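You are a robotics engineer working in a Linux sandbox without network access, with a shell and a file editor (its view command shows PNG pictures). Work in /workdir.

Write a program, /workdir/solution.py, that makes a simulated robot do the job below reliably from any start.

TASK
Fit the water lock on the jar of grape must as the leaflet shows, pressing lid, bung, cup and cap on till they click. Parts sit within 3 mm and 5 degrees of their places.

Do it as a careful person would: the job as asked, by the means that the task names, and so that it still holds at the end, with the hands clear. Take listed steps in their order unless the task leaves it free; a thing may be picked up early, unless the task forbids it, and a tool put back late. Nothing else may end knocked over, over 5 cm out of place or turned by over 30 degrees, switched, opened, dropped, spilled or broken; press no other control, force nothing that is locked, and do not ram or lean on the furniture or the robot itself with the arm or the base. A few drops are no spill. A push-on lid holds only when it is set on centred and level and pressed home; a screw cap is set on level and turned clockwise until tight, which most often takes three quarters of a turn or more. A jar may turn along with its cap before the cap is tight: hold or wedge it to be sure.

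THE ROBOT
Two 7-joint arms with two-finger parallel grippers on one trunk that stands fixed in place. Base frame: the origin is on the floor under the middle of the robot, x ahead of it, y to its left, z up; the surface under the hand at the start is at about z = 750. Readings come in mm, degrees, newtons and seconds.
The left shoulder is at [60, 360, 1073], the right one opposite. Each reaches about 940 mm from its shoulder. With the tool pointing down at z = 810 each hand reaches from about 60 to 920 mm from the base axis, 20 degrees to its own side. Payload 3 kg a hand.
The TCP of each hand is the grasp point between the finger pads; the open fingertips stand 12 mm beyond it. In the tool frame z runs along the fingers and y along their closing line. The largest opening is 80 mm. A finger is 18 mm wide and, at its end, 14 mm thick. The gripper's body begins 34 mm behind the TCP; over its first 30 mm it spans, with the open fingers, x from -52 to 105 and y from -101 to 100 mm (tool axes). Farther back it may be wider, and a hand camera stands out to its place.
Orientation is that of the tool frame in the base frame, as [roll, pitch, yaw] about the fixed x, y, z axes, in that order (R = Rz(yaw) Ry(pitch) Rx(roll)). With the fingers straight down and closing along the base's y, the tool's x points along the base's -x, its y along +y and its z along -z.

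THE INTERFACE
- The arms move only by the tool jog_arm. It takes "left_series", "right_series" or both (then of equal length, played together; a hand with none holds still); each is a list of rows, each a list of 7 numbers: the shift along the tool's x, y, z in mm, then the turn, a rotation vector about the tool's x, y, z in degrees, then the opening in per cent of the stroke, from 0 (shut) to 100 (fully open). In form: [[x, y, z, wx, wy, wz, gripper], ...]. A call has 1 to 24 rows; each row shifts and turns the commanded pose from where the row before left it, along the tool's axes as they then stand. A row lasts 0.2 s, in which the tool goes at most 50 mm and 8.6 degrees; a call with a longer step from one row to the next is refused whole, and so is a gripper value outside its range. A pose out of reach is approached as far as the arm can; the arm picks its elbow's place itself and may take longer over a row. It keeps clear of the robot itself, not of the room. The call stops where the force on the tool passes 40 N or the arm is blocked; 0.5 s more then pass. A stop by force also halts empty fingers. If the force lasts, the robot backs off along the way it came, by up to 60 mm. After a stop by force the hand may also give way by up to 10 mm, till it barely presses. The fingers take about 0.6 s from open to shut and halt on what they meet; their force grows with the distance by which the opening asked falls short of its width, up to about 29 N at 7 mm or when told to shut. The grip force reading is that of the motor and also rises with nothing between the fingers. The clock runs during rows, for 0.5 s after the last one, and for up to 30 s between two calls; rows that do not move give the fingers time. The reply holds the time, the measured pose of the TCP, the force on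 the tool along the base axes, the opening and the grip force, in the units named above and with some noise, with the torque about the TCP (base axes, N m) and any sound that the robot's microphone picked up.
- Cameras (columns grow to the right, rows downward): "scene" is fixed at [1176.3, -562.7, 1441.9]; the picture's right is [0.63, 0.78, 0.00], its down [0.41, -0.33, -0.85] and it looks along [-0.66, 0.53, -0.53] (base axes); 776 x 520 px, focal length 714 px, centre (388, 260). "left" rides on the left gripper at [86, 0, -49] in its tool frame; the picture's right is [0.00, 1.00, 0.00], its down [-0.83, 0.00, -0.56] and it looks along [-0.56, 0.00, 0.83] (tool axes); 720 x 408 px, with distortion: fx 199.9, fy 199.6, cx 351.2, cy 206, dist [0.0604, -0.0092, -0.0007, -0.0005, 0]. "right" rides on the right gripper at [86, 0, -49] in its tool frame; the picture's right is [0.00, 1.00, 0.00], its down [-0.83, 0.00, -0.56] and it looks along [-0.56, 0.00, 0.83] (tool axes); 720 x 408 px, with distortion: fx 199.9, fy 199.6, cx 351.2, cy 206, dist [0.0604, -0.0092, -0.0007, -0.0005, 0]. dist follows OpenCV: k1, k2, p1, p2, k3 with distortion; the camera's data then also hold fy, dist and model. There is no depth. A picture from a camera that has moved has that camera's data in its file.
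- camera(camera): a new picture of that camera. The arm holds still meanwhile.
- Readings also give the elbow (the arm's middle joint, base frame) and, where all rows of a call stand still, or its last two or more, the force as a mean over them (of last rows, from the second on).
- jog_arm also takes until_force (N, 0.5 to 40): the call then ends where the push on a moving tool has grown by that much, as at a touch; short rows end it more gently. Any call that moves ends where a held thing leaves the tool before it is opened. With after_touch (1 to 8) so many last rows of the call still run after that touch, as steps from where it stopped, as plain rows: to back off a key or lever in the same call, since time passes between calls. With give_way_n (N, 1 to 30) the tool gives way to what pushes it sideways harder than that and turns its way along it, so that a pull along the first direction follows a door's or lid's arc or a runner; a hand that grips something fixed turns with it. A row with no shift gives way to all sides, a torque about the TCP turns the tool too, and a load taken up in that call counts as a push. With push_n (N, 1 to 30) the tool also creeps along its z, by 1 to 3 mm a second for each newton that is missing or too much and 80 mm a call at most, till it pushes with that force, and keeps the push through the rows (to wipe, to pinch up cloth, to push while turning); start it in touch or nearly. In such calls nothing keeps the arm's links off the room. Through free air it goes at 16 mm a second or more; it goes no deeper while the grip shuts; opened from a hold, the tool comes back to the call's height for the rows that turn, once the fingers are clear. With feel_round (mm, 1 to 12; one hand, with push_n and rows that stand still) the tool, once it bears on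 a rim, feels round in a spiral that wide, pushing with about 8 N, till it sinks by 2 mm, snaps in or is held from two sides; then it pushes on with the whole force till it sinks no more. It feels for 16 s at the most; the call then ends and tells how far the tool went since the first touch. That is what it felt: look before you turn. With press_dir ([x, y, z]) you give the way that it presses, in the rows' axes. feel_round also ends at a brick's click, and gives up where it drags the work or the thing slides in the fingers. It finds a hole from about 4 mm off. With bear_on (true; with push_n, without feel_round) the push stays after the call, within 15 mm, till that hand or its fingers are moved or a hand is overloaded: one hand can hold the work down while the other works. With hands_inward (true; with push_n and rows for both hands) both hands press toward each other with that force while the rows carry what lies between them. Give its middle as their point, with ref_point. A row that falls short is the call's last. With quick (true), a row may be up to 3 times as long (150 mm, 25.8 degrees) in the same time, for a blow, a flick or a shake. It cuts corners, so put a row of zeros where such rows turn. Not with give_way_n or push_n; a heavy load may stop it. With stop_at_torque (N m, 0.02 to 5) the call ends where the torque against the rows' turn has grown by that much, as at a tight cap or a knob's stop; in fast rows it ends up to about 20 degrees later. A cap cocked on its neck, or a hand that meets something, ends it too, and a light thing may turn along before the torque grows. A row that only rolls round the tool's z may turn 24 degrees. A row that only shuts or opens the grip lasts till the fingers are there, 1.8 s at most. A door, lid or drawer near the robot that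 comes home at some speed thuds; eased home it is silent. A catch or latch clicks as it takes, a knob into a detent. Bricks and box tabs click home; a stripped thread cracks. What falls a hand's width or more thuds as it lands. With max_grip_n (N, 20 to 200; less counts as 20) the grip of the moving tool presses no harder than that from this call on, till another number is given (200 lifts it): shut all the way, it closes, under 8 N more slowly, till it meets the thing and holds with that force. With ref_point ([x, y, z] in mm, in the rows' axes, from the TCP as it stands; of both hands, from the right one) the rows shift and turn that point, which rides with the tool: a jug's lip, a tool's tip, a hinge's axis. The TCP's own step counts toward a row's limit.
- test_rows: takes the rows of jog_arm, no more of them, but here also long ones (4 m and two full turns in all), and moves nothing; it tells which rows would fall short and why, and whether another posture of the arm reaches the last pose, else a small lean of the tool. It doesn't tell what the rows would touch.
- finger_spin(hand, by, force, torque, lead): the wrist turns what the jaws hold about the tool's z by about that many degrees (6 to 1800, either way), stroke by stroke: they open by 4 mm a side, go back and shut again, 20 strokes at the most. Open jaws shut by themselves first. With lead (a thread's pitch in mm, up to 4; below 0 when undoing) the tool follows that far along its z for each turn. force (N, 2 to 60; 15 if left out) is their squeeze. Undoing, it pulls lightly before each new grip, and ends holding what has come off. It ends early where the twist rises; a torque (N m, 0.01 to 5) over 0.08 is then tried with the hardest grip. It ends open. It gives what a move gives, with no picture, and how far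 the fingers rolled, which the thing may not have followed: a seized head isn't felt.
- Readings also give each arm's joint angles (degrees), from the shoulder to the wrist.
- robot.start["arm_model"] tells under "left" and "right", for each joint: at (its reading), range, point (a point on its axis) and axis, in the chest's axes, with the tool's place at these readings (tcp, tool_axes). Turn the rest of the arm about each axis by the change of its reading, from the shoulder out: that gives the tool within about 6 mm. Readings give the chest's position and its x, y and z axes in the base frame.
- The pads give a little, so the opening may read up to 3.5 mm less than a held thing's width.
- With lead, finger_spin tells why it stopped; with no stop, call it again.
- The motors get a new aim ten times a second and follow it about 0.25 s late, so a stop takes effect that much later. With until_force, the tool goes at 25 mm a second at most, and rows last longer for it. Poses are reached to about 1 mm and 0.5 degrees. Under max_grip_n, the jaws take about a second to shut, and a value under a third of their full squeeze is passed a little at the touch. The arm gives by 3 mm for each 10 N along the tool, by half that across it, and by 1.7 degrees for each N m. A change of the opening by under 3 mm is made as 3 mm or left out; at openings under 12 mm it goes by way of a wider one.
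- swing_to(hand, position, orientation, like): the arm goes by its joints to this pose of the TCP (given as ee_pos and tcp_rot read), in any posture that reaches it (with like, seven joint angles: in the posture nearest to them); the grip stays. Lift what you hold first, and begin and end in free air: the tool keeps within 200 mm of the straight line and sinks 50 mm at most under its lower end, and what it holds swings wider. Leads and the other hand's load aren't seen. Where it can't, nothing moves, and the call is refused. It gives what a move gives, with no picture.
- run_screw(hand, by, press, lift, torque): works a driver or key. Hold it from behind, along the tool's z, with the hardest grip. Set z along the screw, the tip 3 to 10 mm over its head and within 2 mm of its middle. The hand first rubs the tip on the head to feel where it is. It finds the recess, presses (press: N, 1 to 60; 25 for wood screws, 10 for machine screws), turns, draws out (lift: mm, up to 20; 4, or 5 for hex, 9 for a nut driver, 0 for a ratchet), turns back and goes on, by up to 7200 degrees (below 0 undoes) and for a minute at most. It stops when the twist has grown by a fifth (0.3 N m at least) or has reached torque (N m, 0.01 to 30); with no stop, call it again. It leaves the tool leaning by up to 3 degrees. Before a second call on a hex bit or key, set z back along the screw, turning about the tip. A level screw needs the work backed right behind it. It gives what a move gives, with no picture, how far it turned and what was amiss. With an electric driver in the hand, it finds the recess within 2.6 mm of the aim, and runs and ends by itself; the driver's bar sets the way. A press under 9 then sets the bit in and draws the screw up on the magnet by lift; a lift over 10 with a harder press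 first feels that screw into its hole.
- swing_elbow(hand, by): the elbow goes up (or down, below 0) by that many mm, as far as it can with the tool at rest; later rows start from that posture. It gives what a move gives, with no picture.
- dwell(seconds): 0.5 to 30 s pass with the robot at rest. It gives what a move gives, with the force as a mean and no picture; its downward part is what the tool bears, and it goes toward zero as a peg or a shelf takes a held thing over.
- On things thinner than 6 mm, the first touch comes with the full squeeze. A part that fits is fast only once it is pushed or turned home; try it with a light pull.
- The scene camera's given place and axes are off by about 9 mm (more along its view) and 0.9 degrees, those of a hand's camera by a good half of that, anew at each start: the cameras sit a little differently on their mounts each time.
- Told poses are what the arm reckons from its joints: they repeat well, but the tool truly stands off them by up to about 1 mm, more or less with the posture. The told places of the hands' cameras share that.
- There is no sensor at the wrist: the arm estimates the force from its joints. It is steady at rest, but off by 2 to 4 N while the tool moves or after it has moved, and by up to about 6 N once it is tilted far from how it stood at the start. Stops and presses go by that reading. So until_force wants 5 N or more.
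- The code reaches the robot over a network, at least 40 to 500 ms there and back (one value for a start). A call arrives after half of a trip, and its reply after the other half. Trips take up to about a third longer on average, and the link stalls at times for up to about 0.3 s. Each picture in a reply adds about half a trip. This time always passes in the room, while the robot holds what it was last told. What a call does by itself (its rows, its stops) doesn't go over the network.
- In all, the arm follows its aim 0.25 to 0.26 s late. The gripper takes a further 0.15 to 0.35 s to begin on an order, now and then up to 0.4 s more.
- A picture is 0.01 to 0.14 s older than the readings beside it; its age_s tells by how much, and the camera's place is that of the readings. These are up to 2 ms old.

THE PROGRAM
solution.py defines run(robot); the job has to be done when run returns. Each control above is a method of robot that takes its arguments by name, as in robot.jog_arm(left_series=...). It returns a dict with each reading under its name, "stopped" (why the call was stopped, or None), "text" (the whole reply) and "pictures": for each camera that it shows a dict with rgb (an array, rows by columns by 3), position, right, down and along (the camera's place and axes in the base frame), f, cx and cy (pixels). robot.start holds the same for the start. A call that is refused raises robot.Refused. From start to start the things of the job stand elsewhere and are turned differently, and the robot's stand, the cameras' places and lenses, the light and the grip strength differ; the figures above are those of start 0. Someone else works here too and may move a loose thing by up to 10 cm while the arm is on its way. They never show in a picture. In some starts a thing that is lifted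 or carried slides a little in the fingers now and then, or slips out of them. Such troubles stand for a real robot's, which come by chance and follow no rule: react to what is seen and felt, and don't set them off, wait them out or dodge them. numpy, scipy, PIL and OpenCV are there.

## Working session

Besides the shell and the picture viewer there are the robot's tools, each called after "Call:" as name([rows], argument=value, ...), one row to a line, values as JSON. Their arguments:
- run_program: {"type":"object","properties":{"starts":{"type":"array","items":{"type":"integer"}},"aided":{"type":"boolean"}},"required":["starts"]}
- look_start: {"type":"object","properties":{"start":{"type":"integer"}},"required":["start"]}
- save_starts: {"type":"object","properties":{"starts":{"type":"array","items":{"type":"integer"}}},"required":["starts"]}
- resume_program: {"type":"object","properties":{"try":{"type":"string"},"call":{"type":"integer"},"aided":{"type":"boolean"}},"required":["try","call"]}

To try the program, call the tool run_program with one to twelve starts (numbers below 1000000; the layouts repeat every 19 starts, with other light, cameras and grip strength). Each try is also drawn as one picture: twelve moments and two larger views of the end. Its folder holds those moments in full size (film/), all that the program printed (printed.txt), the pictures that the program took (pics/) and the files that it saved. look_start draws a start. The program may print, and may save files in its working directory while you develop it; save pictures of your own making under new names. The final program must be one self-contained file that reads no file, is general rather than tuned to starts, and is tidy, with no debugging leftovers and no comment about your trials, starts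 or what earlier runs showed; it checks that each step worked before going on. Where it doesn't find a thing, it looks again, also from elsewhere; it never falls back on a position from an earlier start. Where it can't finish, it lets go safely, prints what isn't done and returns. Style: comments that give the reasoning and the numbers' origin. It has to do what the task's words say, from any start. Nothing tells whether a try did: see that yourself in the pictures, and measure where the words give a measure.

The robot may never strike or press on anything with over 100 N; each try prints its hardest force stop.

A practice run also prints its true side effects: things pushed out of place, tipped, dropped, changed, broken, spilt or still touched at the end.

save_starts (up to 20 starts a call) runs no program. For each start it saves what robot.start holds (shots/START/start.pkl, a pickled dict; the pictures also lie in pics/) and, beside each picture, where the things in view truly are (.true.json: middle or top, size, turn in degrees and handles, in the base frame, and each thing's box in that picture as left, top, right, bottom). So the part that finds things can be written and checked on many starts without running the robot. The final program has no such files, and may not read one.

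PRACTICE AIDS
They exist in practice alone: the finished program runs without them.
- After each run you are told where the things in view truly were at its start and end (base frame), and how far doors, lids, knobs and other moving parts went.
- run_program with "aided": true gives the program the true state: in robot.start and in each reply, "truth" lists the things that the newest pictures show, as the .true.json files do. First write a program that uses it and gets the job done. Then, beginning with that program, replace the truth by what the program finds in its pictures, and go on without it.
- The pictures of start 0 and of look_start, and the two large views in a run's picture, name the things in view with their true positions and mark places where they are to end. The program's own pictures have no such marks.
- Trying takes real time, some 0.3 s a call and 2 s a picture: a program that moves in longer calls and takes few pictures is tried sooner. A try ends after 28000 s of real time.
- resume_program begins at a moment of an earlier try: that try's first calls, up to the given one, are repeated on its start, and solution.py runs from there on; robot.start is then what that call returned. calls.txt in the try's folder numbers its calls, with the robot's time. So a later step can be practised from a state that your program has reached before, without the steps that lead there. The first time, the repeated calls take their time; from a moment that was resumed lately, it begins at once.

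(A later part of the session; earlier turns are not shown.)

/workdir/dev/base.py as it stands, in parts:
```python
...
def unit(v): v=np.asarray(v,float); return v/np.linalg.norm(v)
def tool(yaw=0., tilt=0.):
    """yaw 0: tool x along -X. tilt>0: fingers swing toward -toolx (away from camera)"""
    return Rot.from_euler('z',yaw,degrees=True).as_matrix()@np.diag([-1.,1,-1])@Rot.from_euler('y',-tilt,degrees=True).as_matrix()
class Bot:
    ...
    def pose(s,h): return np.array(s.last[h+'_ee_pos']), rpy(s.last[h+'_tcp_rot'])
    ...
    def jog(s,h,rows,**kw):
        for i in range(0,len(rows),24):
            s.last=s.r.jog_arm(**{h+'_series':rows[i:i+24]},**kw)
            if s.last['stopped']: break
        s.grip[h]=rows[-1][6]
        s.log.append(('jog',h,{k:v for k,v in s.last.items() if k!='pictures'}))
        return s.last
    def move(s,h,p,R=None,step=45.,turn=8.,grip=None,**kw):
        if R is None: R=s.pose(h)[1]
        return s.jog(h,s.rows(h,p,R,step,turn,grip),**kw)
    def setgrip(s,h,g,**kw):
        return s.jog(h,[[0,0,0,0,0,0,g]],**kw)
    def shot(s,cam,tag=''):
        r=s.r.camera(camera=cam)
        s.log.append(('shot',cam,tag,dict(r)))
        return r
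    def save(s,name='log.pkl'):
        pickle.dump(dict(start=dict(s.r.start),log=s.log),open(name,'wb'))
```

View /workdir/dev/v.png

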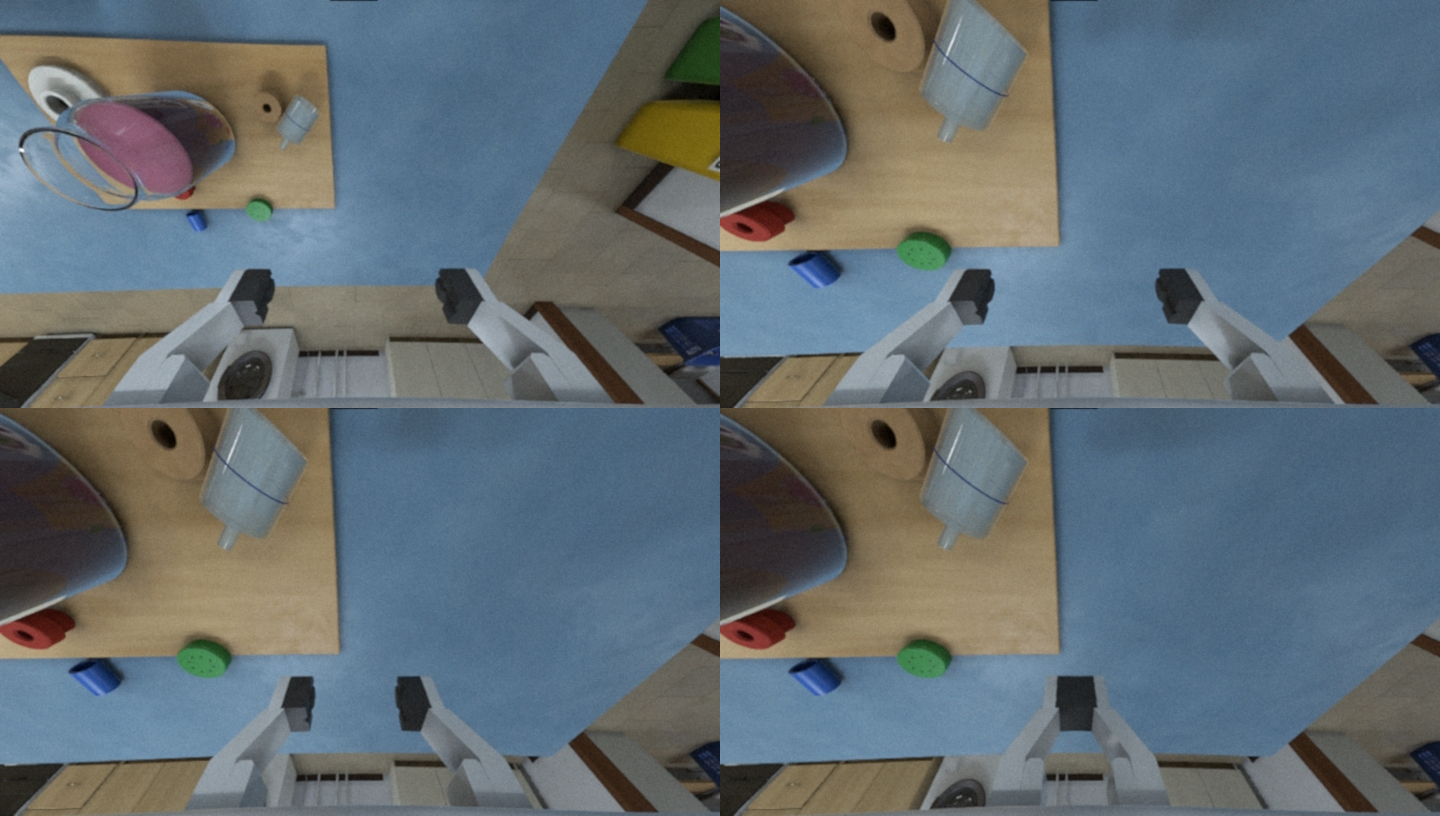

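```bash
cd /workdir; cat >> dev/base.py <<'EOF'

def rot_axis(a, ang):
    """a (3,), ang (N,) rad -> (N,3,3)"""
    K=np.array([[0,-a[2],a[1]],[a[2],0,-a[0]],[-a[1],a[0],0]])
    return np.eye(3)+np.sin(ang)[:,None,None]*K+(1-np.cos(ang))[:,None,None]*(K@K)
class Kin:
    def __init__(s,start,h):
        m=start['arm_model'][h]; C=np.array(start['chest axes']).T; c=np.array(start['chest position'])
        C=np.eye(3); c=np.round(c)
        s.at=np.array(m['at']); s.lo,s.hi=np.array(m['range']).T
        s.pt=np.array(m['point'])@C.T+c; s.ax=np.array(m['axis'])@C.T; s.ax/=np.linalg.norm(s.ax,axis=1)[:,None]
        s.tcp=C@m['tcp']+c; s.R0=Rot.from_matrix(C@np.array(m['tool_axes']).T).as_matrix()
    def fk(s,q):
        q=np.atleast_2d(q); N=len(q); R=np.tile(np.eye(3),(N,1,1)); t=np.zeros((N,3)); P=[];A=[]
        for j in range(7):
            P.append(R@s.pt[j]+t); A.append(R@s.ax[j])
            R=R@rot_axis(s.ax[j],np.radians(q[:,j]-s.at[j])); t=P[-1]-R@s.pt[j]
        return R@s.tcp+t, R@s.R0, np.stack(P,1), np.stack(A,1)
    def ik(s,p,R,q,it=40,rest=None):
        q=np.array(np.atleast_2d(q),float); p=np.atleast_2d(p); R=np.reshape(R,(-1,3,3))
        if len(q)<len(p): q=np.repeat(q,len(p),0)
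        for i in range(it):
            pp,RR,P,A=s.fk(q)
            e=np.concatenate([(p-pp)/300,Rot.from_matrix(R@RR.transpose(0,2,1)).as_rotvec()],1)
            J=np.concatenate([np.cross(A,pp[:,None]-P)/300,A],2).transpose(0,2,1)
            dq=(J.transpose(0,2,1)@np.linalg.solve(J@J.transpose(0,2,1)+1e-3*np.eye(6),e[...,None]))[...,0]
            dq*=np.minimum(1,0.4/np.abs(dq).max(1).clip(1e-9))[:,None]
            q=np.clip(q+np.degrees(dq),s.lo+3,s.hi-3)
        return q,np.linalg.norm(e,axis=1)*300
CAM_P=np.array([86.,0,-49]); CAM_A=unit([-0.562,0,0.827])
def look_pose(target,dist,yaw,tilt):
    R=tool(yaw,tilt); return np.asarray(target)-dist*(R@CAM_A)-R@CAM_P, R
def swing(b,h,p,R,like=None):
    kw={} if like is None else dict(like=[float(v) for v in like])
    b.last=b.r.swing_to(hand=h,position=[float(v) for v in p],orientation=[float(v) for v in Rot.from_matrix(R).as_euler('xyz',degrees=True)],**kw)
    b.log.append(('swing',h,{k:v for k,v in b.last.items() if k!='pictures'}))
    return b.last
EOF
cat > solution.py <<'EOF'
import sys, os, time
sys.path.insert(0,'/workdir/dev')
from base import *
def run(robot):
    b=Bot(robot)
    T={t['name']:np.array(t['centre']) for t in robot.start['truth']}
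    K={h:Kin(robot.start,h) for h in('left','right')}
    def go(h,p,R):
        q0=np.array(b.last[h+'_joint angles']); p0,R0=b.pose(h); q=q0
        w=Rot.from_matrix(R0.T@R).as_rotvec()
        for u in np.linspace(0,1,8)[1:]: q,e=K[h].ik(p0+(p-p0)*u,R0@Rot.from_rotvec(w*u).as_matrix(),q,10)
        t=b.last['time_s']; r=b.move(h,p,R); 
        e1=b.pose(h)[0]-p
        b.setgrip(h,b.grip[h])
        print(h,np.round(p),'err',np.round(e1,1),np.round(b.pose(h)[0]-p,1),r['stopped'],'dq',np.round(np.array(b.last[h+'_joint angles'])-q[0],1),'fk',np.round(K[h].fk(b.last[h+'_joint angles'])[0][0]-b.pose(h)[0],1),round(b.last['time_s']-t,1))
    def via(h,p,R,z=1000):
        p0,R0=b.pose(h)
        if p0[2]<z: b.move(h,[p0[0],p0[1],z])
        go(h,np.array([p[0],p[1],max(z,p[2])]),R)
        if p[2]<z: go(h,p,R)
    jar=T['jar of grape must']
    # survey
    for h,sg in(('left',1),('right',-1)):
        p,R=look_pose(jar+[0,sg*200,-80],380,0,-34); go(h,p,R); b.shot(h,'survey')
    go('right',np.array([500,-450,1150.]),tool(0))
    h='left'
    for name,views in (('water lock cup',[(120,0,0),(130,-40,-15),(130,60,0),(140,0,-30)]),('vented cap',[(110,-30,0),(120,0,-10),(130,-70,0)])):
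        for i,(d,yaw,tilt) in enumerate(views):
            p,R=look_pose(T[name],d,yaw,tilt)
            # keep the body off the jar
            if np.hypot(*(p-jar)[:2])<175 and p[2]<960:
                p[:2]=jar[:2]+unit((p-jar)[:2])*175
            via(h,p,R); b.shot(h,name)
    for d,yaw,tilt in[(130,0,-10),(130,-60,0),(150,50,-25),(140,-110,0),(150,0,20)]:
        p,R=look_pose(jar+[0,0,83],d,yaw,tilt); via(h,p,R); b.shot(h,'jar')
    p0,R0=b.pose(h); go(h,np.array([p0[0],p0[1],1100]),R0)
    # swing test
    p=np.array([500,450,1150.]);R=tool(20,10)
    q,e=K[h].ik(p,R,[20,-10,-30,120,0,70,0]); t=b.last['time_s']; r=swing(b,h,p,R,q[0]); print(r['text'],np.round(q,1),r['time_s']-t)
    h='right'
    for name,views in (('collared lid',[(140,90,0),(150,120,0),(160,150,0)]),('rubber bung',[(110,40,0),(120,70,0)]),('water lock bell',[(110,0,0),(110,50,0),(110,-40,0)])):
        for i,(d,yaw,tilt) in enumerate(views):
            p,R=look_pose(T[name],d,yaw,tilt)
            if np.hypot(*(p-jar)[:2])<175 and p[2]<960:
                p[:2]=jar[:2]+unit((p-jar)[:2])*175
            via(h,p,R); b.shot(h,name)
    p0,R0=b.pose(h); go(h,np.array([p0[0],p0[1],1100]),R0)
    # the hands look at each other
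    go('right',np.array([620,-130,1150.]),tool(0))
    for yaw in (0,50,100):
        go('right',np.array([620,-130,1150.]),tool(yaw))
        go('left',np.array([620,130,1150.]),tool(-90,50)); b.shot('left','hand'); b.shot('scene','hand')
    b.save()
EOF
```

```text
(no output)
```

Call:
run_program(starts=[4], aided=true)

```text
start 4: the program ran to its end; ended at 188 s after 151 calls; force stops 0; side effects: none; picture: runs/003_start4/film.png
truly, at the start (base frame, mm): water lock bell middle [798.0, -201.0, 761.0], turned -90.0 degrees; collared lid middle [585.0, -270.0, 772.0], turned 90.0 degrees; rubber bung middle [716.0, -184.0, 771.0], turned -29.0 degrees; water lock cup middle [607.0, 32.0, 779.0], turned 154.0 degrees; vented cap middle [768.0, -66.0, 765.0], turned 26.0 degrees; water lock leaflet middle [365.0, -387.0, 883.0], turned 87.0 degrees; jar of grape must middle [620.0, -125.0, 840.0], turned 90.0 degrees; wine board middle [640.0, -125.0, 768.0], turned 90.0 degrees
truly, at the end (base frame, mm): water lock bell middle [798.0, -201.0, 761.0], turned -90.0 degrees; collared lid middle [585.0, -270.0, 772.0], turned 90.0 degrees; rubber bung middle [716.0, -184.0, 771.0], turned -29.0 degrees; water lock cup middle [607.0, 32.0, 779.0], turned 154.0 degrees; vented cap middle [768.0, -66.0, 765.0], turned 26.0 degrees; jar of grape must middle [620.0, -125.0, 840.0], turned 90.0 degrees; wine board middle [640.0, -125.0, 768.0], turned 90.0 degrees
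 855.] err [-1.  -0.4  0.7] [-1.   0.1  0.2] None dq [ 2.2 -0.2 -2.   0.3  0.9 -0.2 -0.6] fk [0.  0.2 0.2] 2.5
right [ 784. -187. 1000.] err [-0.7  2.  -1.4] [-0.5  1.6 -1.4] None dq [-0.2  0.2  0.4 -0.2 -0.1  0.1 -0.2] fk [0.  0.5 0.1] 4.5
right [ 784. -187.  813.] err [ 0.5 -0.9  0.6] [ 0.2 -0.4  0.4] None dq [ 0.7  0.2 -1.1 -0.1  0.9  0.1 -0.3] fk [-0.1 -0.3 -0.8] 2.8
right [ 782. -191. 1000.] err [ 0.9 -0.  -0.3] [ 0.8  0.2 -0.6] None dq [ 1.2  0.4 -1.9 -0.6  1.4  0.5 -0.5] fk [-0.2  0.2  0.5] 2.6
right [ 782. -191.  821.] err [ 0.2 -0.  -0.1] [ 0.2 -0.   0.2] None dq [-0.5 -0.1  0.9  0.3 -1.  -0.4  0.6] fk [-0.6  0.9 -0.8] 2.6
right [ 822. -201. 1000.] err [ 0.  -0.1 -0.2] [ 0.  -0.2  0.2] None dq [ 0.7 -0.  -1.4  0.4  1.4 -0.2 -0.8] fk [-0.1  0.1 -0.9] 3.6
right [ 822. -201.  803.] err [-0.5  0.1  1.1] [-0.8  0.1  0.6] None dq [-0.6 -0.3  1.1  0.3 -1.1 -0.1  0.5] fk [ 0.1 -0.  -0.1] 2.7
right [ 814. -182. 1000.] err [ 0.3 -0.  -0.5] [ 0.3  0.3 -0.3] None dq [ 1.1  0.2 -2.1  0.   1.6 -0.1 -0.7] fk [-0.2 -0.1 -0.8] 3.2
right [ 814. -182.  803.] err [-1.1  0.3  1.1] [-1.   0.3  0.6] None dq [-0.6 -0.4  1.   0.6 -1.  -0.4  0.4] fk [-0.  -0.2 -1.1] 2.8
right [ 817. -217. 1000.] err [ 0.4  0.2 -0.1] [ 0.4  0.3 -0.1] None dq [-1.   0.4  1.6 -1.2 -1.2  0.8  0.4] fk [-0.   0.6 -0.1] 4.1
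right [ 817. -217.  803.] err [ 0.8  0.2 -0.5] [ 0.7  0.2 -0.1] None dq [ 0.7  0.3 -1.2 -0.   1.4 -0.1 -0.7] fk [ 0.2 -0.5  0. ] 3.0
right [ 817. -216. 1100.] err [-1.  -0.6  0.4] [-1.6 -1.2  0. ] None dq [-0.5  0.9  0.4 -1.7 -0.1  0.9  0.2] fk [ 0.   0.1 -1. ] 3.9
right [ 620. -130. 1150.] err [ 1.4  1.1 -1. ] [1.3 1.  0. ] None dq [ 19.5 -87.8   0.1  87.6 -39.5 -91.5 -30.3] fk [ 0.1 -0.3 -0.5] 3.2
right [ 620. -130. 1150.] err [ 0.5  0.3 -0.2] [ 0.5  0.4 -0.2] None dq [-0.   0.  -0.  -0.   0.1 -0.1 -0.2] fk [-0.  -0.2  0.1] 1.9
left [ 620.  130. 1150.] err [-0.5  0.2  1.5] [-0.5  0.2  1.2] None dq [-2.1 -8.   5.2  0.8 -9.2 -3.8  5.9] fk [-0.3 -0.5 -0.1] 4.8
right [ 620. -130. 1150.] err [-0.2  0.5 -0.1] [-0.2  0.4 -0.2] None dq [-0.7  0.2  0.9 -0.3 -0.4  0.4  0.4] fk [-0.1  0.4  0.3] 3.8
left [ 620.  130. 1150.] err [-0.5  0.3  0.2] [-0.5  0.3  0.3] None dq [-0.  -0.1 -0.  -0.1  0.1  0.2  0.2] fk [0.5 0.4 0.1] 1.9
right [ 620. -130. 1150.] err [ 0.5 -0.4 -0.4] [ 0.5 -0.4 -0.2] None dq [-0.7  0.1  0.7 -0.1  0.   0.1 -0.2] fk [-0.1  0.  -0.2] 3.9
left [ 620.  130. 1150.] err [ 0.2 -0.6  0.2] [ 0.2 -0.8  0.1] None dq [ 0.2  0.1 -0.  -0.1 -0.1 -0.1  0.1] fk [ 0.  -0.1  0.2] 1.9
```

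```bash
cd /workdir; head -62 runs/003_start4/printed.txt | cut -c1-170 | sed -n '1,12p;25,56p'; cat > dev/mont.py <<'EOF'
import sys,pickle,cv2,numpy as np
def shots(run):
    L=pickle.load(open(run+'/log.pkl','rb'))
    return [(e[1],e[2],e[3]['pictures'][e[1]]) for e in L['log'] if e[0]=='shot']
def mont(ims,cols,name='/workdir/dev/v.png'):
    h=max(i.shape[0] for i in ims); w=max(i.shape[1] for i in ims)
    ims=[np.pad(i,((0,h-i.shape[0]),(0,w-i.shape[1]),(0,0))) for i in ims]
    while len(ims)%cols: ims.append(ims[0]*0)
    cv2.imwrite(name,np.vstack([np.hstack(ims[i:i+cols]) for i in range(0,len(ims),cols)])[...,::-1])
EOF
python3 -c "
import sys; sys.path.insert(0,'dev')
from mont import *
S=shots('runs/003_start4')
print([(i,s[1]) for i,s in enumerate(S)])
mont([s[2]['rgb'] for s in S if s[1] in('survey','hand')],2)
ims=[]
for s in S:
    if s[1] in('survey','hand'): continue
    im=s[2]['rgb']; ims.append(cv2.resize(im[106:306,251:451],None,fx=1.6,fy=1.6,interpolation=cv2.INTER_CUBIC))
mont(ims,5,'dev/v2.png')
"
```

```text
left [ 663.   75. 1051.] err [-2.8  1.9  2.5] [-3.   2.1  2.1] None dq [-0.2 -8.4 -2.7 14.6  1.7 -7.1 -1.6] fk [ 0.3  0.4 -0.4] 2.7
right [ 663. -325. 1051.] err [ 0.   0.3 -0.1] [ 0.   0.2 -0.1] None dq [-0.  -0.2  0.   0.4  0.2 -0.4  0. ] fk [ 0.2  0.4 -0.4] 3.4
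right [ 500. -450. 1150.] err [-0.3 -1.   0.9] [ 0.7 -0.2  0.7] None dq [ 0.2  0.2 -0.2 -0.3 -0.1  0.3  0.1] fk [-0.1 -0.   0.3] 3.3
left [ 626.   50. 1000.] err [-0.4  0.5  0.6] [-0.5  0.1  0.4] None dq [-0.2  0.   0.2 -0.1 -0.4  0.3  0.2] fk [ 0.4  0.8 -0.4] 2.8
left [626.  50. 829.] err [-0.1 -0.4 -1.2] [ 0.  -0.3 -0.8] None dq [-0.1  0.1  0.2  0.1 -0.1 -0.3 -0.1] fk [-0.5 -0.5 -0.7] 2.8
left [ 630.   50. 1000.] err [ 1.2  0.5 -0.5] [ 0.4  0.3 -0.5] None dq [-0.2  0.1  0.1 -0.1  0.2  0.  -0. ] fk [-0.1 -0.7  0.8] 2.9
left [630.  50. 832.] err [ 0.6 -0.9  0.8] [ 0.3 -0.2  0.6] None dq [-0.1  0.   0.1 -0.1  0.2  0.1 -0.1] fk [-0.2 -0.2 -0.1] 2.4
left [ 613.   50. 1000.] err [-0.1  0.1 -0.2] [-0.3 -0.9 -0.1] None dq [-0.2 -0.   0.3 -0.1 -0.2  0.1 -0.4] fk [0.2 0.3 0.8] 4.3
left [613.  50. 838.] err [-0.3  0.1  0.2] [-0.5  0.4 -0.1] None dq [ 0.  -0.1  0.   0.2 -0.  -0.3  0. ] fk [ 0.3 -0.5  0.6] 2.5
left [ 649.   48. 1000.] err [-0.6 -0.6  0.8] [-0.7 -0.5  0.5] None dq [-0.1 -0.2  0.2  0.2 -0.3 -0.1  0.3] fk [0.3 0.5 0.1] 3.6
left [649.  48. 833.] err [-0.1  0.3 -0.3] [-0.1  0.2  0.2] None dq [-0.1 -0.2  0.1  0.3  0.  -0.3 -0. ] fk [ 0.  -0.1 -0.2] 2.7
left [ 789.  -78. 1000.] err [-103.4   92.5   -0.6] [-103.4   92.5   -0.6] None dq [-6.7 -1.7  7.2 -0.4  3.  24.2 19.8] fk [-0.1 -0.1 -0. ] 2.3
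left [ 617. -132.  990.] err [0.2 0.3 0.6] [0.1 0.2 0.4] None dq [-0.1 -0.1  0.1  0.1  0.1 -0.1 -0.3] fk [ 0.3 -0.   0.3] 1.9
left [ 596. -125. 1000.] err [ 0.4 -0.8  0.9] [ 0.2 -0.9  0.5] None dq [-0.   0.2  0.  -0.3 -0.2  0.3  0.1] fk [ 0.7  0.7 -0.2] 4.5
left [ 596. -125.  994.] err [-0.4  0.  -0.5] [-0.3  0.1 -0.3] None dq [ 0.1 -0.  -0.   0.1 -0.2  0.   0.1] fk [-0.2  0.2 -0.1] 1.9
left [ 596. -125. 1100.] err [0.  0.7 0. ] [-0.1  0.4 -0.4] None dq [-0.2 -0.   0.2  0.1 -0.  -0.   0. ] fk [ 0.3  0.4 -0.5] 2.7
time_s: 99.3
left_ee_pos: [499.6, 450.5, 1150.1]
left_tcp_rot: [179.9, 10.2, -160.0]
left_wrist_force: [0.0, 1.0, 2.3]
left_torque: [-0.07, -0.05, -0.15]
left_finger_gap: 80.0
left_finger_force: 0.0
left_joint angles: [16.2, -28.2, -23.6, 135.4, -15.4, 61.5, 20.5]
left_elbow: [-10.0, 415.0, 1386.9]
right_ee_pos: [500.6, -449.9, 1150.7]
right_tcp_rot: [-179.9, -0.2, 180.0]
right_wrist_force: [0.8, 1.0, -0.1]
right_torque: [-0.22, 0.22, 0.1]
right_finger_gap: 80.0
right_finger_force: 0.1
right_joint angles: [-6.0, -19.7, -4.9, 127.6, -1.8, 72.2, -10.0]
right_elbow: [29.9, -364.0, 1398.0]
chest position: [0.2, -0.0, 1073.0]
chest axes: [[1.0, 0.0002, 0.0], [-0.0002, 1.0, 0.0], [0.0, 0.0, 1.0]] [[ 16.8 -28.2 -24.1 135.3 -15.5  61.8  20.6]] 2.5
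right [ 577. -295. 1000.] err [-1.   0.   0.9] [-1.  -0.3  0.9] None dq [-0.6 -0.2  0.5  0.2  0.2  0.  -0.2] fk [ 0.1 -0.4 -0.5] 4.1
right [ 577. -295.  839.] err [ 0.6 -1.   0.2] [ 0.5 -0.9 -0.1] None dq [-0.3  0.1  0.2 -0.1 -0.7  0.   0.5] fk [ 0.1  0.7 -0. ] 2.5
right [ 578. -295. 1000.] err [ 0.4  0.2 -0.5] [ 0.4  0.2 -0.4] None dq [-0.1  0.1  0.2 -0.1  0.3 -0.1 -0.2] fk [0.4 0.7 0.4] 2.5
right [ 578. -295.  847.] err [ 0.   0.5 -0.1] [0.  0.2 0.2] None dq [-0.3 -0.   0.3  0.  -0.5  0.   0.5] fk [-0.2 -0.4 -0. ] 2.6
right [ 583. -296. 1000.] err [ 0.6 -0.2  0.1] [ 0.6 -0.   0.2] None dq [-0.2  0.   0.1 -0.  -0.1 -0.   0.1] fk [-0.3 -0.7 -0.4] 2.4
right [ 583. -296.  855.] err [-1.  -0.4  0.7] [-1.   0.1  0.2] None dq [ 2.2 -0.2 -2.   0.3  0.9 -0.2 -0.6] fk [0.  0.2 0.2] 2.5
right [ 784. -187. 1000.] err [-0.7  2.  -1.4] [-0.5  1.6 -1.4] None dq [-0.2  0.2  0.4 -0.2 -0.1  0.1 -0.2] fk [0.  0.5 0.1] 4.5
right [ 784. -187.  813.] err [ 0.5 -0.9  0.6] [ 0.2 -0.4  0.4] None dq [ 0.7  0.2 -1.1 -0.1  0.9  0.1 -0.3] fk [-0.1 -0.3 -0.8] 2.8
right [ 782. -191. 1000.] err [ 0.9 -0.  -0.3] [ 0.8  0.2 -0.6] None dq [ 1.2  0.4 -1.9 -0.6  1.4  0.5 -0.5] fk [-0.2  0.2  0.5] 2.6
[(0, 'survey'), (1, 'survey'), (2, 'water lock cup'), (3, 'water lock cup'), (4, 'water lock cup'), (5, 'water lock cup'), (6, 'vented cap'), (7, 'vented cap'), (8, 'vented cap'), (9, 'jar'), (10, 'jar'), (11, 'jar'), (12, 'jar'), (13, 'jar'), (14, 'collared lid'), (15, 'collared lid'), (16, 'collared lid'), (17, 'rubber bung'), (18, 'rubber bung'), (19, 'water lock bell'), (20, 'water lock bell'), (21, 'water lock bell'), (22, 'hand'), (23, 'hand'), (24, 'hand'), (25, 'hand'), (26, 'hand'), (27, 'hand')]
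```

View /workdir/dev/v.png

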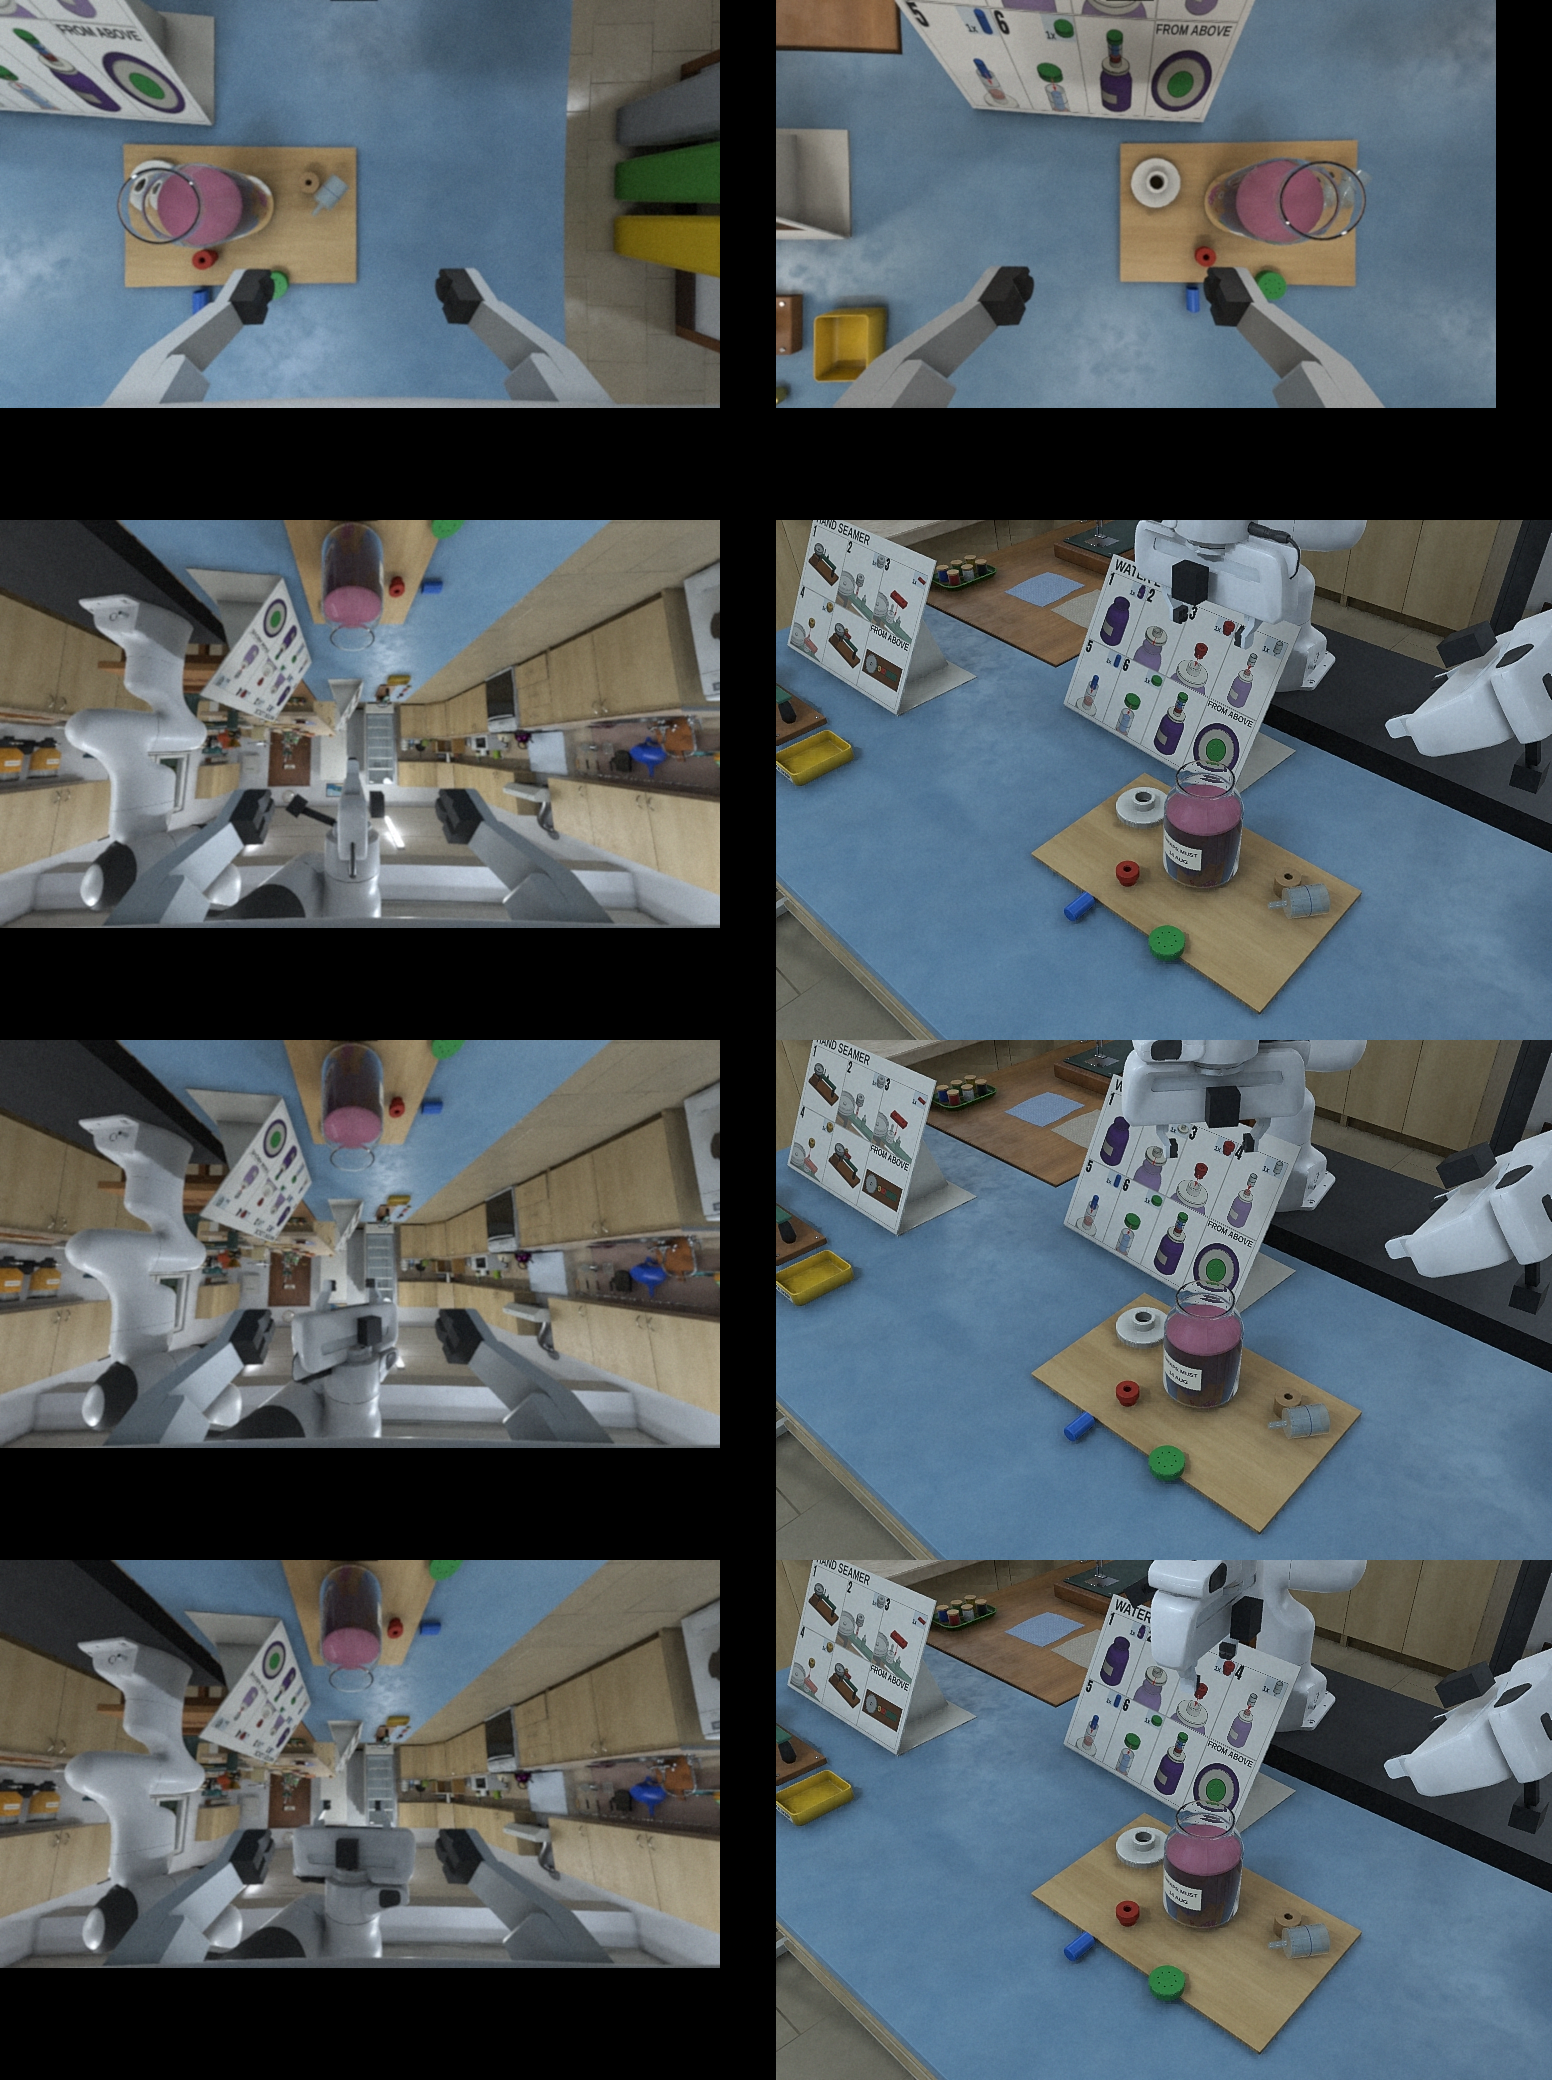

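View /workdir/dev/v2.png

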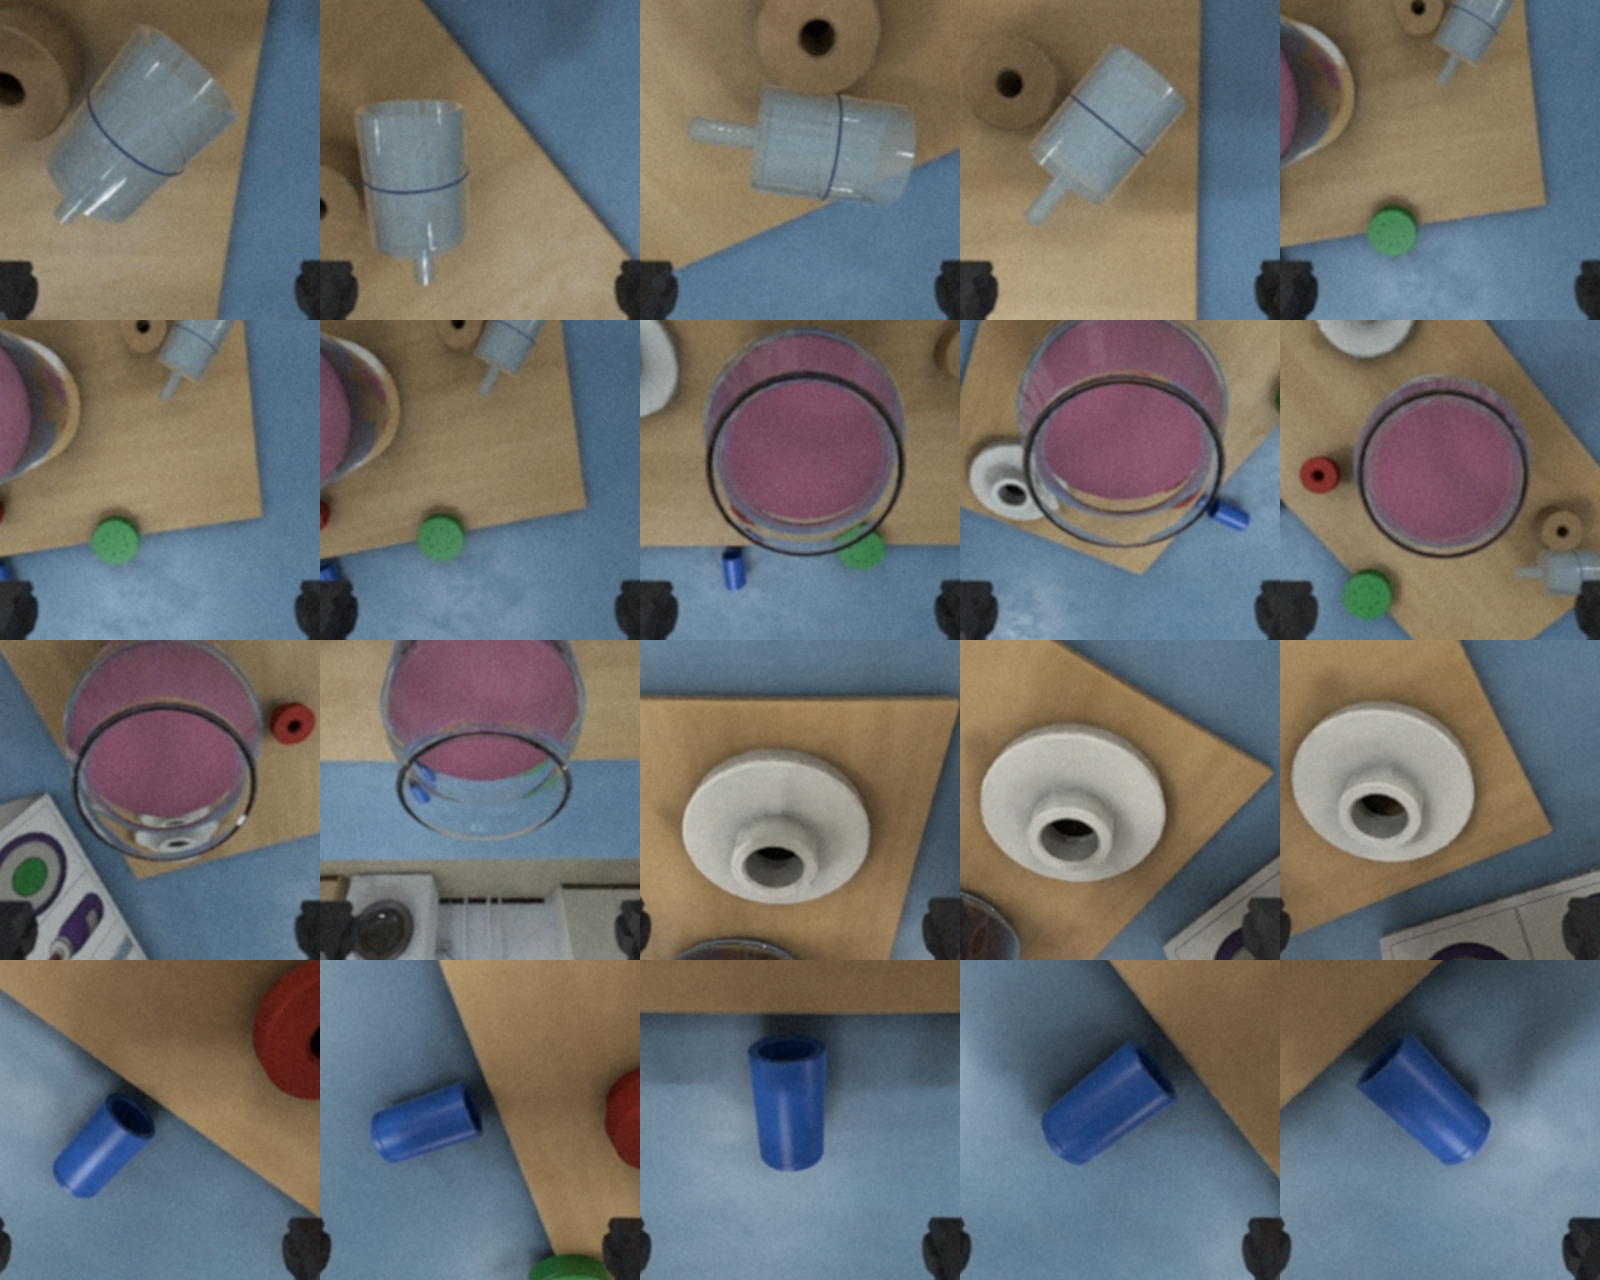

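```bash
cd /workdir; python3 -c "
import pickle,numpy as np,cv2
s=pickle.load(open('shots/15/start.pkl','rb')); p=s['pictures']['scene']
def bp(u,v,z):
    d=p['along']+p['right']*(u-p['cx'])/p['f']+p['down']*(v-p['cy'])/p['f']; return p['position']+d*(z-p['position'][2])/d[2]
a=bp(516,225,771);b=bp(487,202,771);print(a,b,np.degrees(np.arctan2(*(b-a)[1::-1])))
"
cat >> dev/base.py <<'EOF'
def brief(b,h,tag=''):
    r=b.last; extra=[l for l in r['text'].split('\n') if not any(l.startswith(k) for k in('time_s','left_','right_','chest','left joints','right joints'))]
    print(f"{tag:14s} t={r['time_s']} p={r[h+'_ee_pos']} rot={r[h+'_tcp_rot']} F={r[h+'_wrist_force']} gap={r[h+'_finger_gap']}/{r[h+'_finger_force']} stop={r['stopped']}",extra or '')
def truth(b,name=None):
    r=b.shot('scene','truth')
    T={t['name']:t for t in r['truth']}
    if name and name in T: t=T[name]; print('   TRUTH',name,t['centre'],t['yaw'],t['tilt'],t['foot_top_z'])
    return T
EOF
cat > solution.py <<'EOF'
import sys, os, time
sys.path.insert(0,'/workdir/dev')
from base import *
def run(robot):
    b=Bot(robot)
    T={t['name']:np.array(t['centre']) for t in robot.start['truth']}
    jar=T['jar of grape must']
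    def go(h,p,R=None):
        b.move(h,p,R); b.move(h,p,R)
    def at(p,z): return np.array([p[0],p[1],z])
    def press(h,name,n=25):
        b.move(h,b.pose(h)[0]-[0,0,40],step=2,until_force=6); brief(b,h,'touch'); truth(b,name); b.shot('left','touch')
        for f in (6,10,14,18,22,26,30):
            b.jog(h,[[0,0,0,0,0,0,b.grip[h]]]*4,push_n=f); brief(b,h,f'push {f}')
            if 'click' in b.last['text']: break
        print(b.last.keys())
        truth(b,name); b.shot('left','pressed')
    go('left',at(jar,1100)+[0,250,0],tool(-90,0))
    go('left',at(jar,965)+[0,110,0],tool(-90,45))
    h='right'
    lid=T['collared lid']; R=tool(90)
    go(h,at(lid,1080),R); go(h,at(lid,850),R); b.shot(h,'lid'); go(h,at(lid,788),R); b.shot(h,'lid')
    b.setgrip(h,0); brief(b,h,'grip'); b.shot(h,'lid')
    go(h,at(lid,1000),R); b.shot(h,'lid'); truth(b,'collared lid')
    go(h,at(jar,1000),R); b.shot(h,'lid'); b.shot('left','lid'); go(h,at(jar,965),R); b.shot(h,'lid')
    press(h,'collared lid')
    b.setgrip(h,70); go(h,at(jar,1020),R); truth(b,'collared lid'); b.shot(h,'lid'); 
    bung=T['rubber bung']; R=tool(60)
    go(h,at(bung,1020),R); go(h,at(bung,840),R); b.shot(h,'bung'); go(h,at(bung,786),R); b.setgrip(h,0); brief(b,h,'grip'); b.shot(h,'bung')
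    go(h,at(bung,1000),R); go(h,at(jar,1000),R); b.shot(h,'bung'); b.shot('left','bung');go(h,at(jar,980),R); b.shot(h,'bung')
    press(h,'rubber bung')
    b.setgrip(h,70); go(h,at(jar,1020),R); truth(b,'rubber bung'); b.shot(h,'bung'); b.shot('left','bung')
    go(h,[500,-400,1100],tool(0))
    b.save()
EOF
```

```text
[627.6603233  306.29714162 771.        ] [546.42589314 341.03628333 771.        ] 156.84648072822563
```

Call:
run_program(starts=[15], aided=true)

```text
start 15: the program ran to its end; ended at 101 s after 80 calls; force stops 0; side effects: none; picture: runs/004_start15/film.png
truly, at the start (base frame, mm): water lock bell middle [689.0, 88.0, 778.0], turned 29.0 degrees; collared lid middle [583.0, -221.0, 772.0], turned 151.0 degrees; rubber bung middle [719.0, -210.0, 771.0], turned 5.0 degrees; water lock cup middle [606.0, 291.0, 771.0], turned -113.0 degrees; vented cap middle [659.0, 151.0, 765.0], turned 71.0 degrees; water lock leaflet middle [382.0, -298.0, 883.0], turned 94.0 degrees; jar of grape must middle [620.0, -25.0, 840.0], turned 90.0 degrees; wine board middle [640.0, -25.0, 768.0], turned 90.0 degrees
truly, at the end (base frame, mm): water lock bell middle [689.0, 88.0, 778.0], turned 29.0 degrees; collared lid middle [621.0, -24.0, 928.0], turned 152.0 degrees; rubber bung middle [621.0, -24.0, 941.0], turned 6.0 degrees; water lock cup middle [606.0, 291.0, 771.0], turned -113.0 degrees; vented cap middle [660.0, 151.0, 765.0], turned 71.0 degrees; jar of grape must middle [621.0, -24.0, 840.0], turned 90.0 degrees; wine board middle [640.0, -25.0, 768.0], turned 90.0 degrees; water lock leaflet middle [382.0, -298.0, 883.0], turned 94.0 degrees
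oint angles', 'left_elbow', 'right_ee_pos', 'right_tcp_rot', 'right_wrist_force', 'right_mean force', 'right_torque', 'right_finger_gap', 'right_finger_force', 'right_joint angles', 'right_elbow', "right joints allow a turn about the tool's z of", 'chest position', 'chest axes', 'truth', 'pictures'])
   TRUTH collared lid [621.0, -25.0, 928.0] 152.0 0 [913.0, 942.0]
   TRUTH collared lid [621.0, -25.0, 928.0] 152.0 0 [913.0, 942.0]
grip           t=63.7 p=[718.8, -210.5, 786.1] rot=[-179.9, -0.4, -119.9] F=[0.6, -0.4, -1.5] gap=27.7/31.8 stop=None 
touch          t=77.1 p=[620.4, -25.0, 957.7] rot=[-179.8, -0.1, -119.8] F=[1.2, 0.2, 1.5] gap=33.0/33.2 stop=stopped in row 14 (right hand): the force on the tool changed by as much as was asked; the commanded pose now lies on the row's line, as far along as the tool got ["stopped in row 14 (right hand): the force on the tool changed by as much as was asked; the commanded pose now lies on the row's line, as far along as the tool got"]
   TRUTH rubber bung [621.0, -24.0, 943.0] 5.0 1 [929.0, 956.0]
push 6         t=79.7 p=[620.6, -24.9, 957.5] rot=[-179.8, -0.1, -119.8] F=[0.2, -0.4, 6.0] gap=33.0/33.2 stop=None 
push 10        t=81.3 p=[620.7, -24.9, 957.4] rot=[-179.8, 0.0, -119.8] F=[-1.2, -1.3, 9.2] gap=33.0/33.3 stop=None 
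push 14        t=82.9 p=[621.1, -24.5, 957.3] rot=[-179.7, 0.1, -119.8] F=[-2.8, -2.6, 14.8] gap=33.0/33.5 stop=None 
push 18        t=84.5 p=[621.1, -24.5, 957.2] rot=[-179.7, 0.1, -119.8] F=[-1.4, -1.5, 17.5] gap=33.0/32.8 stop=None 
push 22        t=86.1 p=[621.0, -24.8, 955.8] rot=[-179.7, 0.1, -119.9] F=[-3.4, -3.2, 21.1] gap=33.0/33.0 stop=None ['heard: snap']
push 26        t=87.7 p=[621.3, -24.4, 954.3] rot=[-179.6, 0.2, -119.9] F=[-3.2, -3.2, 24.5] gap=33.0/32.8 stop=None 
push 30        t=89.3 p=[621.5, -24.2, 954.2] rot=[-179.7, 0.2, -119.9] F=[-4.9, -4.4, 30.2] gap=33.0/33.1 stop=None 
dict_keys(['stopped', 'text', 'time_s', 'left_ee_pos', 'left_tcp_rot', 'left_wrist_force', 'left_mean force', 'left_torque', 'left_finger_gap', 'left_finger_force', 'left_joint angles', 'left_elbow', 'right_ee_pos', 'right_tcp_rot', 'right_wrist_force', 'right_mean force', 'right_torque', 'right_finger_gap', 'right_finger_force', 'right_joint angles', 'right_elbow', "right joints allow a turn about the tool's z of", 'chest position', 'chest axes', 'truth', 'pictures'])
   TRUTH rubber bung [621.0, -24.0, 941.0] 6.0 0 [928.0, 954.0]
   TRUTH rubber bung [621.0, -24.0, 941.0] 6.0 0 [928.0, 954.0]
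```

```bash
cd /workdir; grep -v dict_keys runs/004_start15/printed.txt | head -14 | cut -c1-200; python3 -c "
import sys; sys.path.insert(0,'dev')
from mont import *
S=[s for s in shots('runs/004_start15') if s[0]!='scene']
print([(i,s[0],s[1]) for i,s in enumerate(S)])
ims=[cv2.resize(s[2]['rgb'][150:390,231:471],None,fx=1.25,fy=1.25,interpolation=cv2.INTER_CUBIC) for s in S]
mont(ims,5)
"
```

```text
grip           t=19.6 p=[582.0, -220.9, 787.3] rot=[179.8, -0.1, -90.0] F=[1.2, -1.1, -0.8] gap=35.8/32.9 stop=None 
   TRUTH collared lid [584.0, -221.0, 986.0] 152.0 0 [971.0, 1001.0]
touch          t=33.5 p=[620.0, -24.8, 943.9] rot=[179.7, -0.2, -90.0] F=[0.6, -0.3, 1.0] gap=37.1/33.8 stop=stopped in row 14 (right hand): the force on the tool changed by as much as was asked; the 
   TRUTH collared lid [620.0, -25.0, 929.0] 151.0 0 [914.0, 944.0]
push 6         t=36.0 p=[620.4, -24.4, 943.8] rot=[179.8, -0.2, -90.0] F=[-0.4, -1.3, 6.1] gap=37.1/32.8 stop=None 
push 10        t=37.6 p=[620.4, -24.5, 943.7] rot=[179.9, -0.1, -90.0] F=[0.1, -0.7, 9.2] gap=37.1/32.7 stop=None 
push 14        t=39.2 p=[620.5, -24.4, 943.6] rot=[180.0, -0.1, -90.0] F=[-0.8, -1.3, 11.9] gap=37.1/33.2 stop=None 
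push 18        t=40.8 p=[620.1, -24.9, 942.4] rot=[180.0, -0.1, -90.1] F=[-2.8, -3.1, 18.1] gap=37.1/32.9 stop=None ['heard: snap']
push 22        t=42.4 p=[620.2, -24.8, 942.3] rot=[-179.9, -0.1, -90.1] F=[-4.3, -3.8, 21.5] gap=37.1/33.2 stop=None 
push 26        t=44.0 p=[620.5, -24.6, 941.5] rot=[-179.8, 0.0, -90.1] F=[-6.1, -4.8, 25.3] gap=37.1/32.7 stop=None 
push 30        t=45.6 p=[620.7, -24.4, 941.2] rot=[-179.8, 0.0, -90.1] F=[-7.3, -5.5, 28.9] gap=37.1/32.9 stop=None 
   TRUTH collared lid [621.0, -25.0, 928.0] 152.0 0 [913.0, 942.0]
   TRUTH collared lid [621.0, -25.0, 928.0] 152.0 0 [913.0, 942.0]
grip           t=63.7 p=[718.8, -210.5, 786.1] rot=[-179.9, -0.4, -119.9] F=[0.6, -0.4, -1.5] gap=27.7/31.8 stop=None 
[(0, 'right', 'lid'), (1, 'right', 'lid'), (2, 'right', 'lid'), (3, 'right', 'lid'), (4, 'right', 'lid'), (5, 'left', 'lid'), (6, 'right', 'lid'), (7, 'left', 'touch'), (8, 'left', 'pressed'), (9, 'right', 'lid'), (10, 'right', 'bung'), (11, 'right', 'bung'), (12, 'right', 'bung'), (13, 'left', 'bung'), (14, 'right', 'bung'), (15, 'left', 'touch'), (16, 'left', 'pressed'), (17, 'right', 'bung'), (18, 'left', 'bung')]
```

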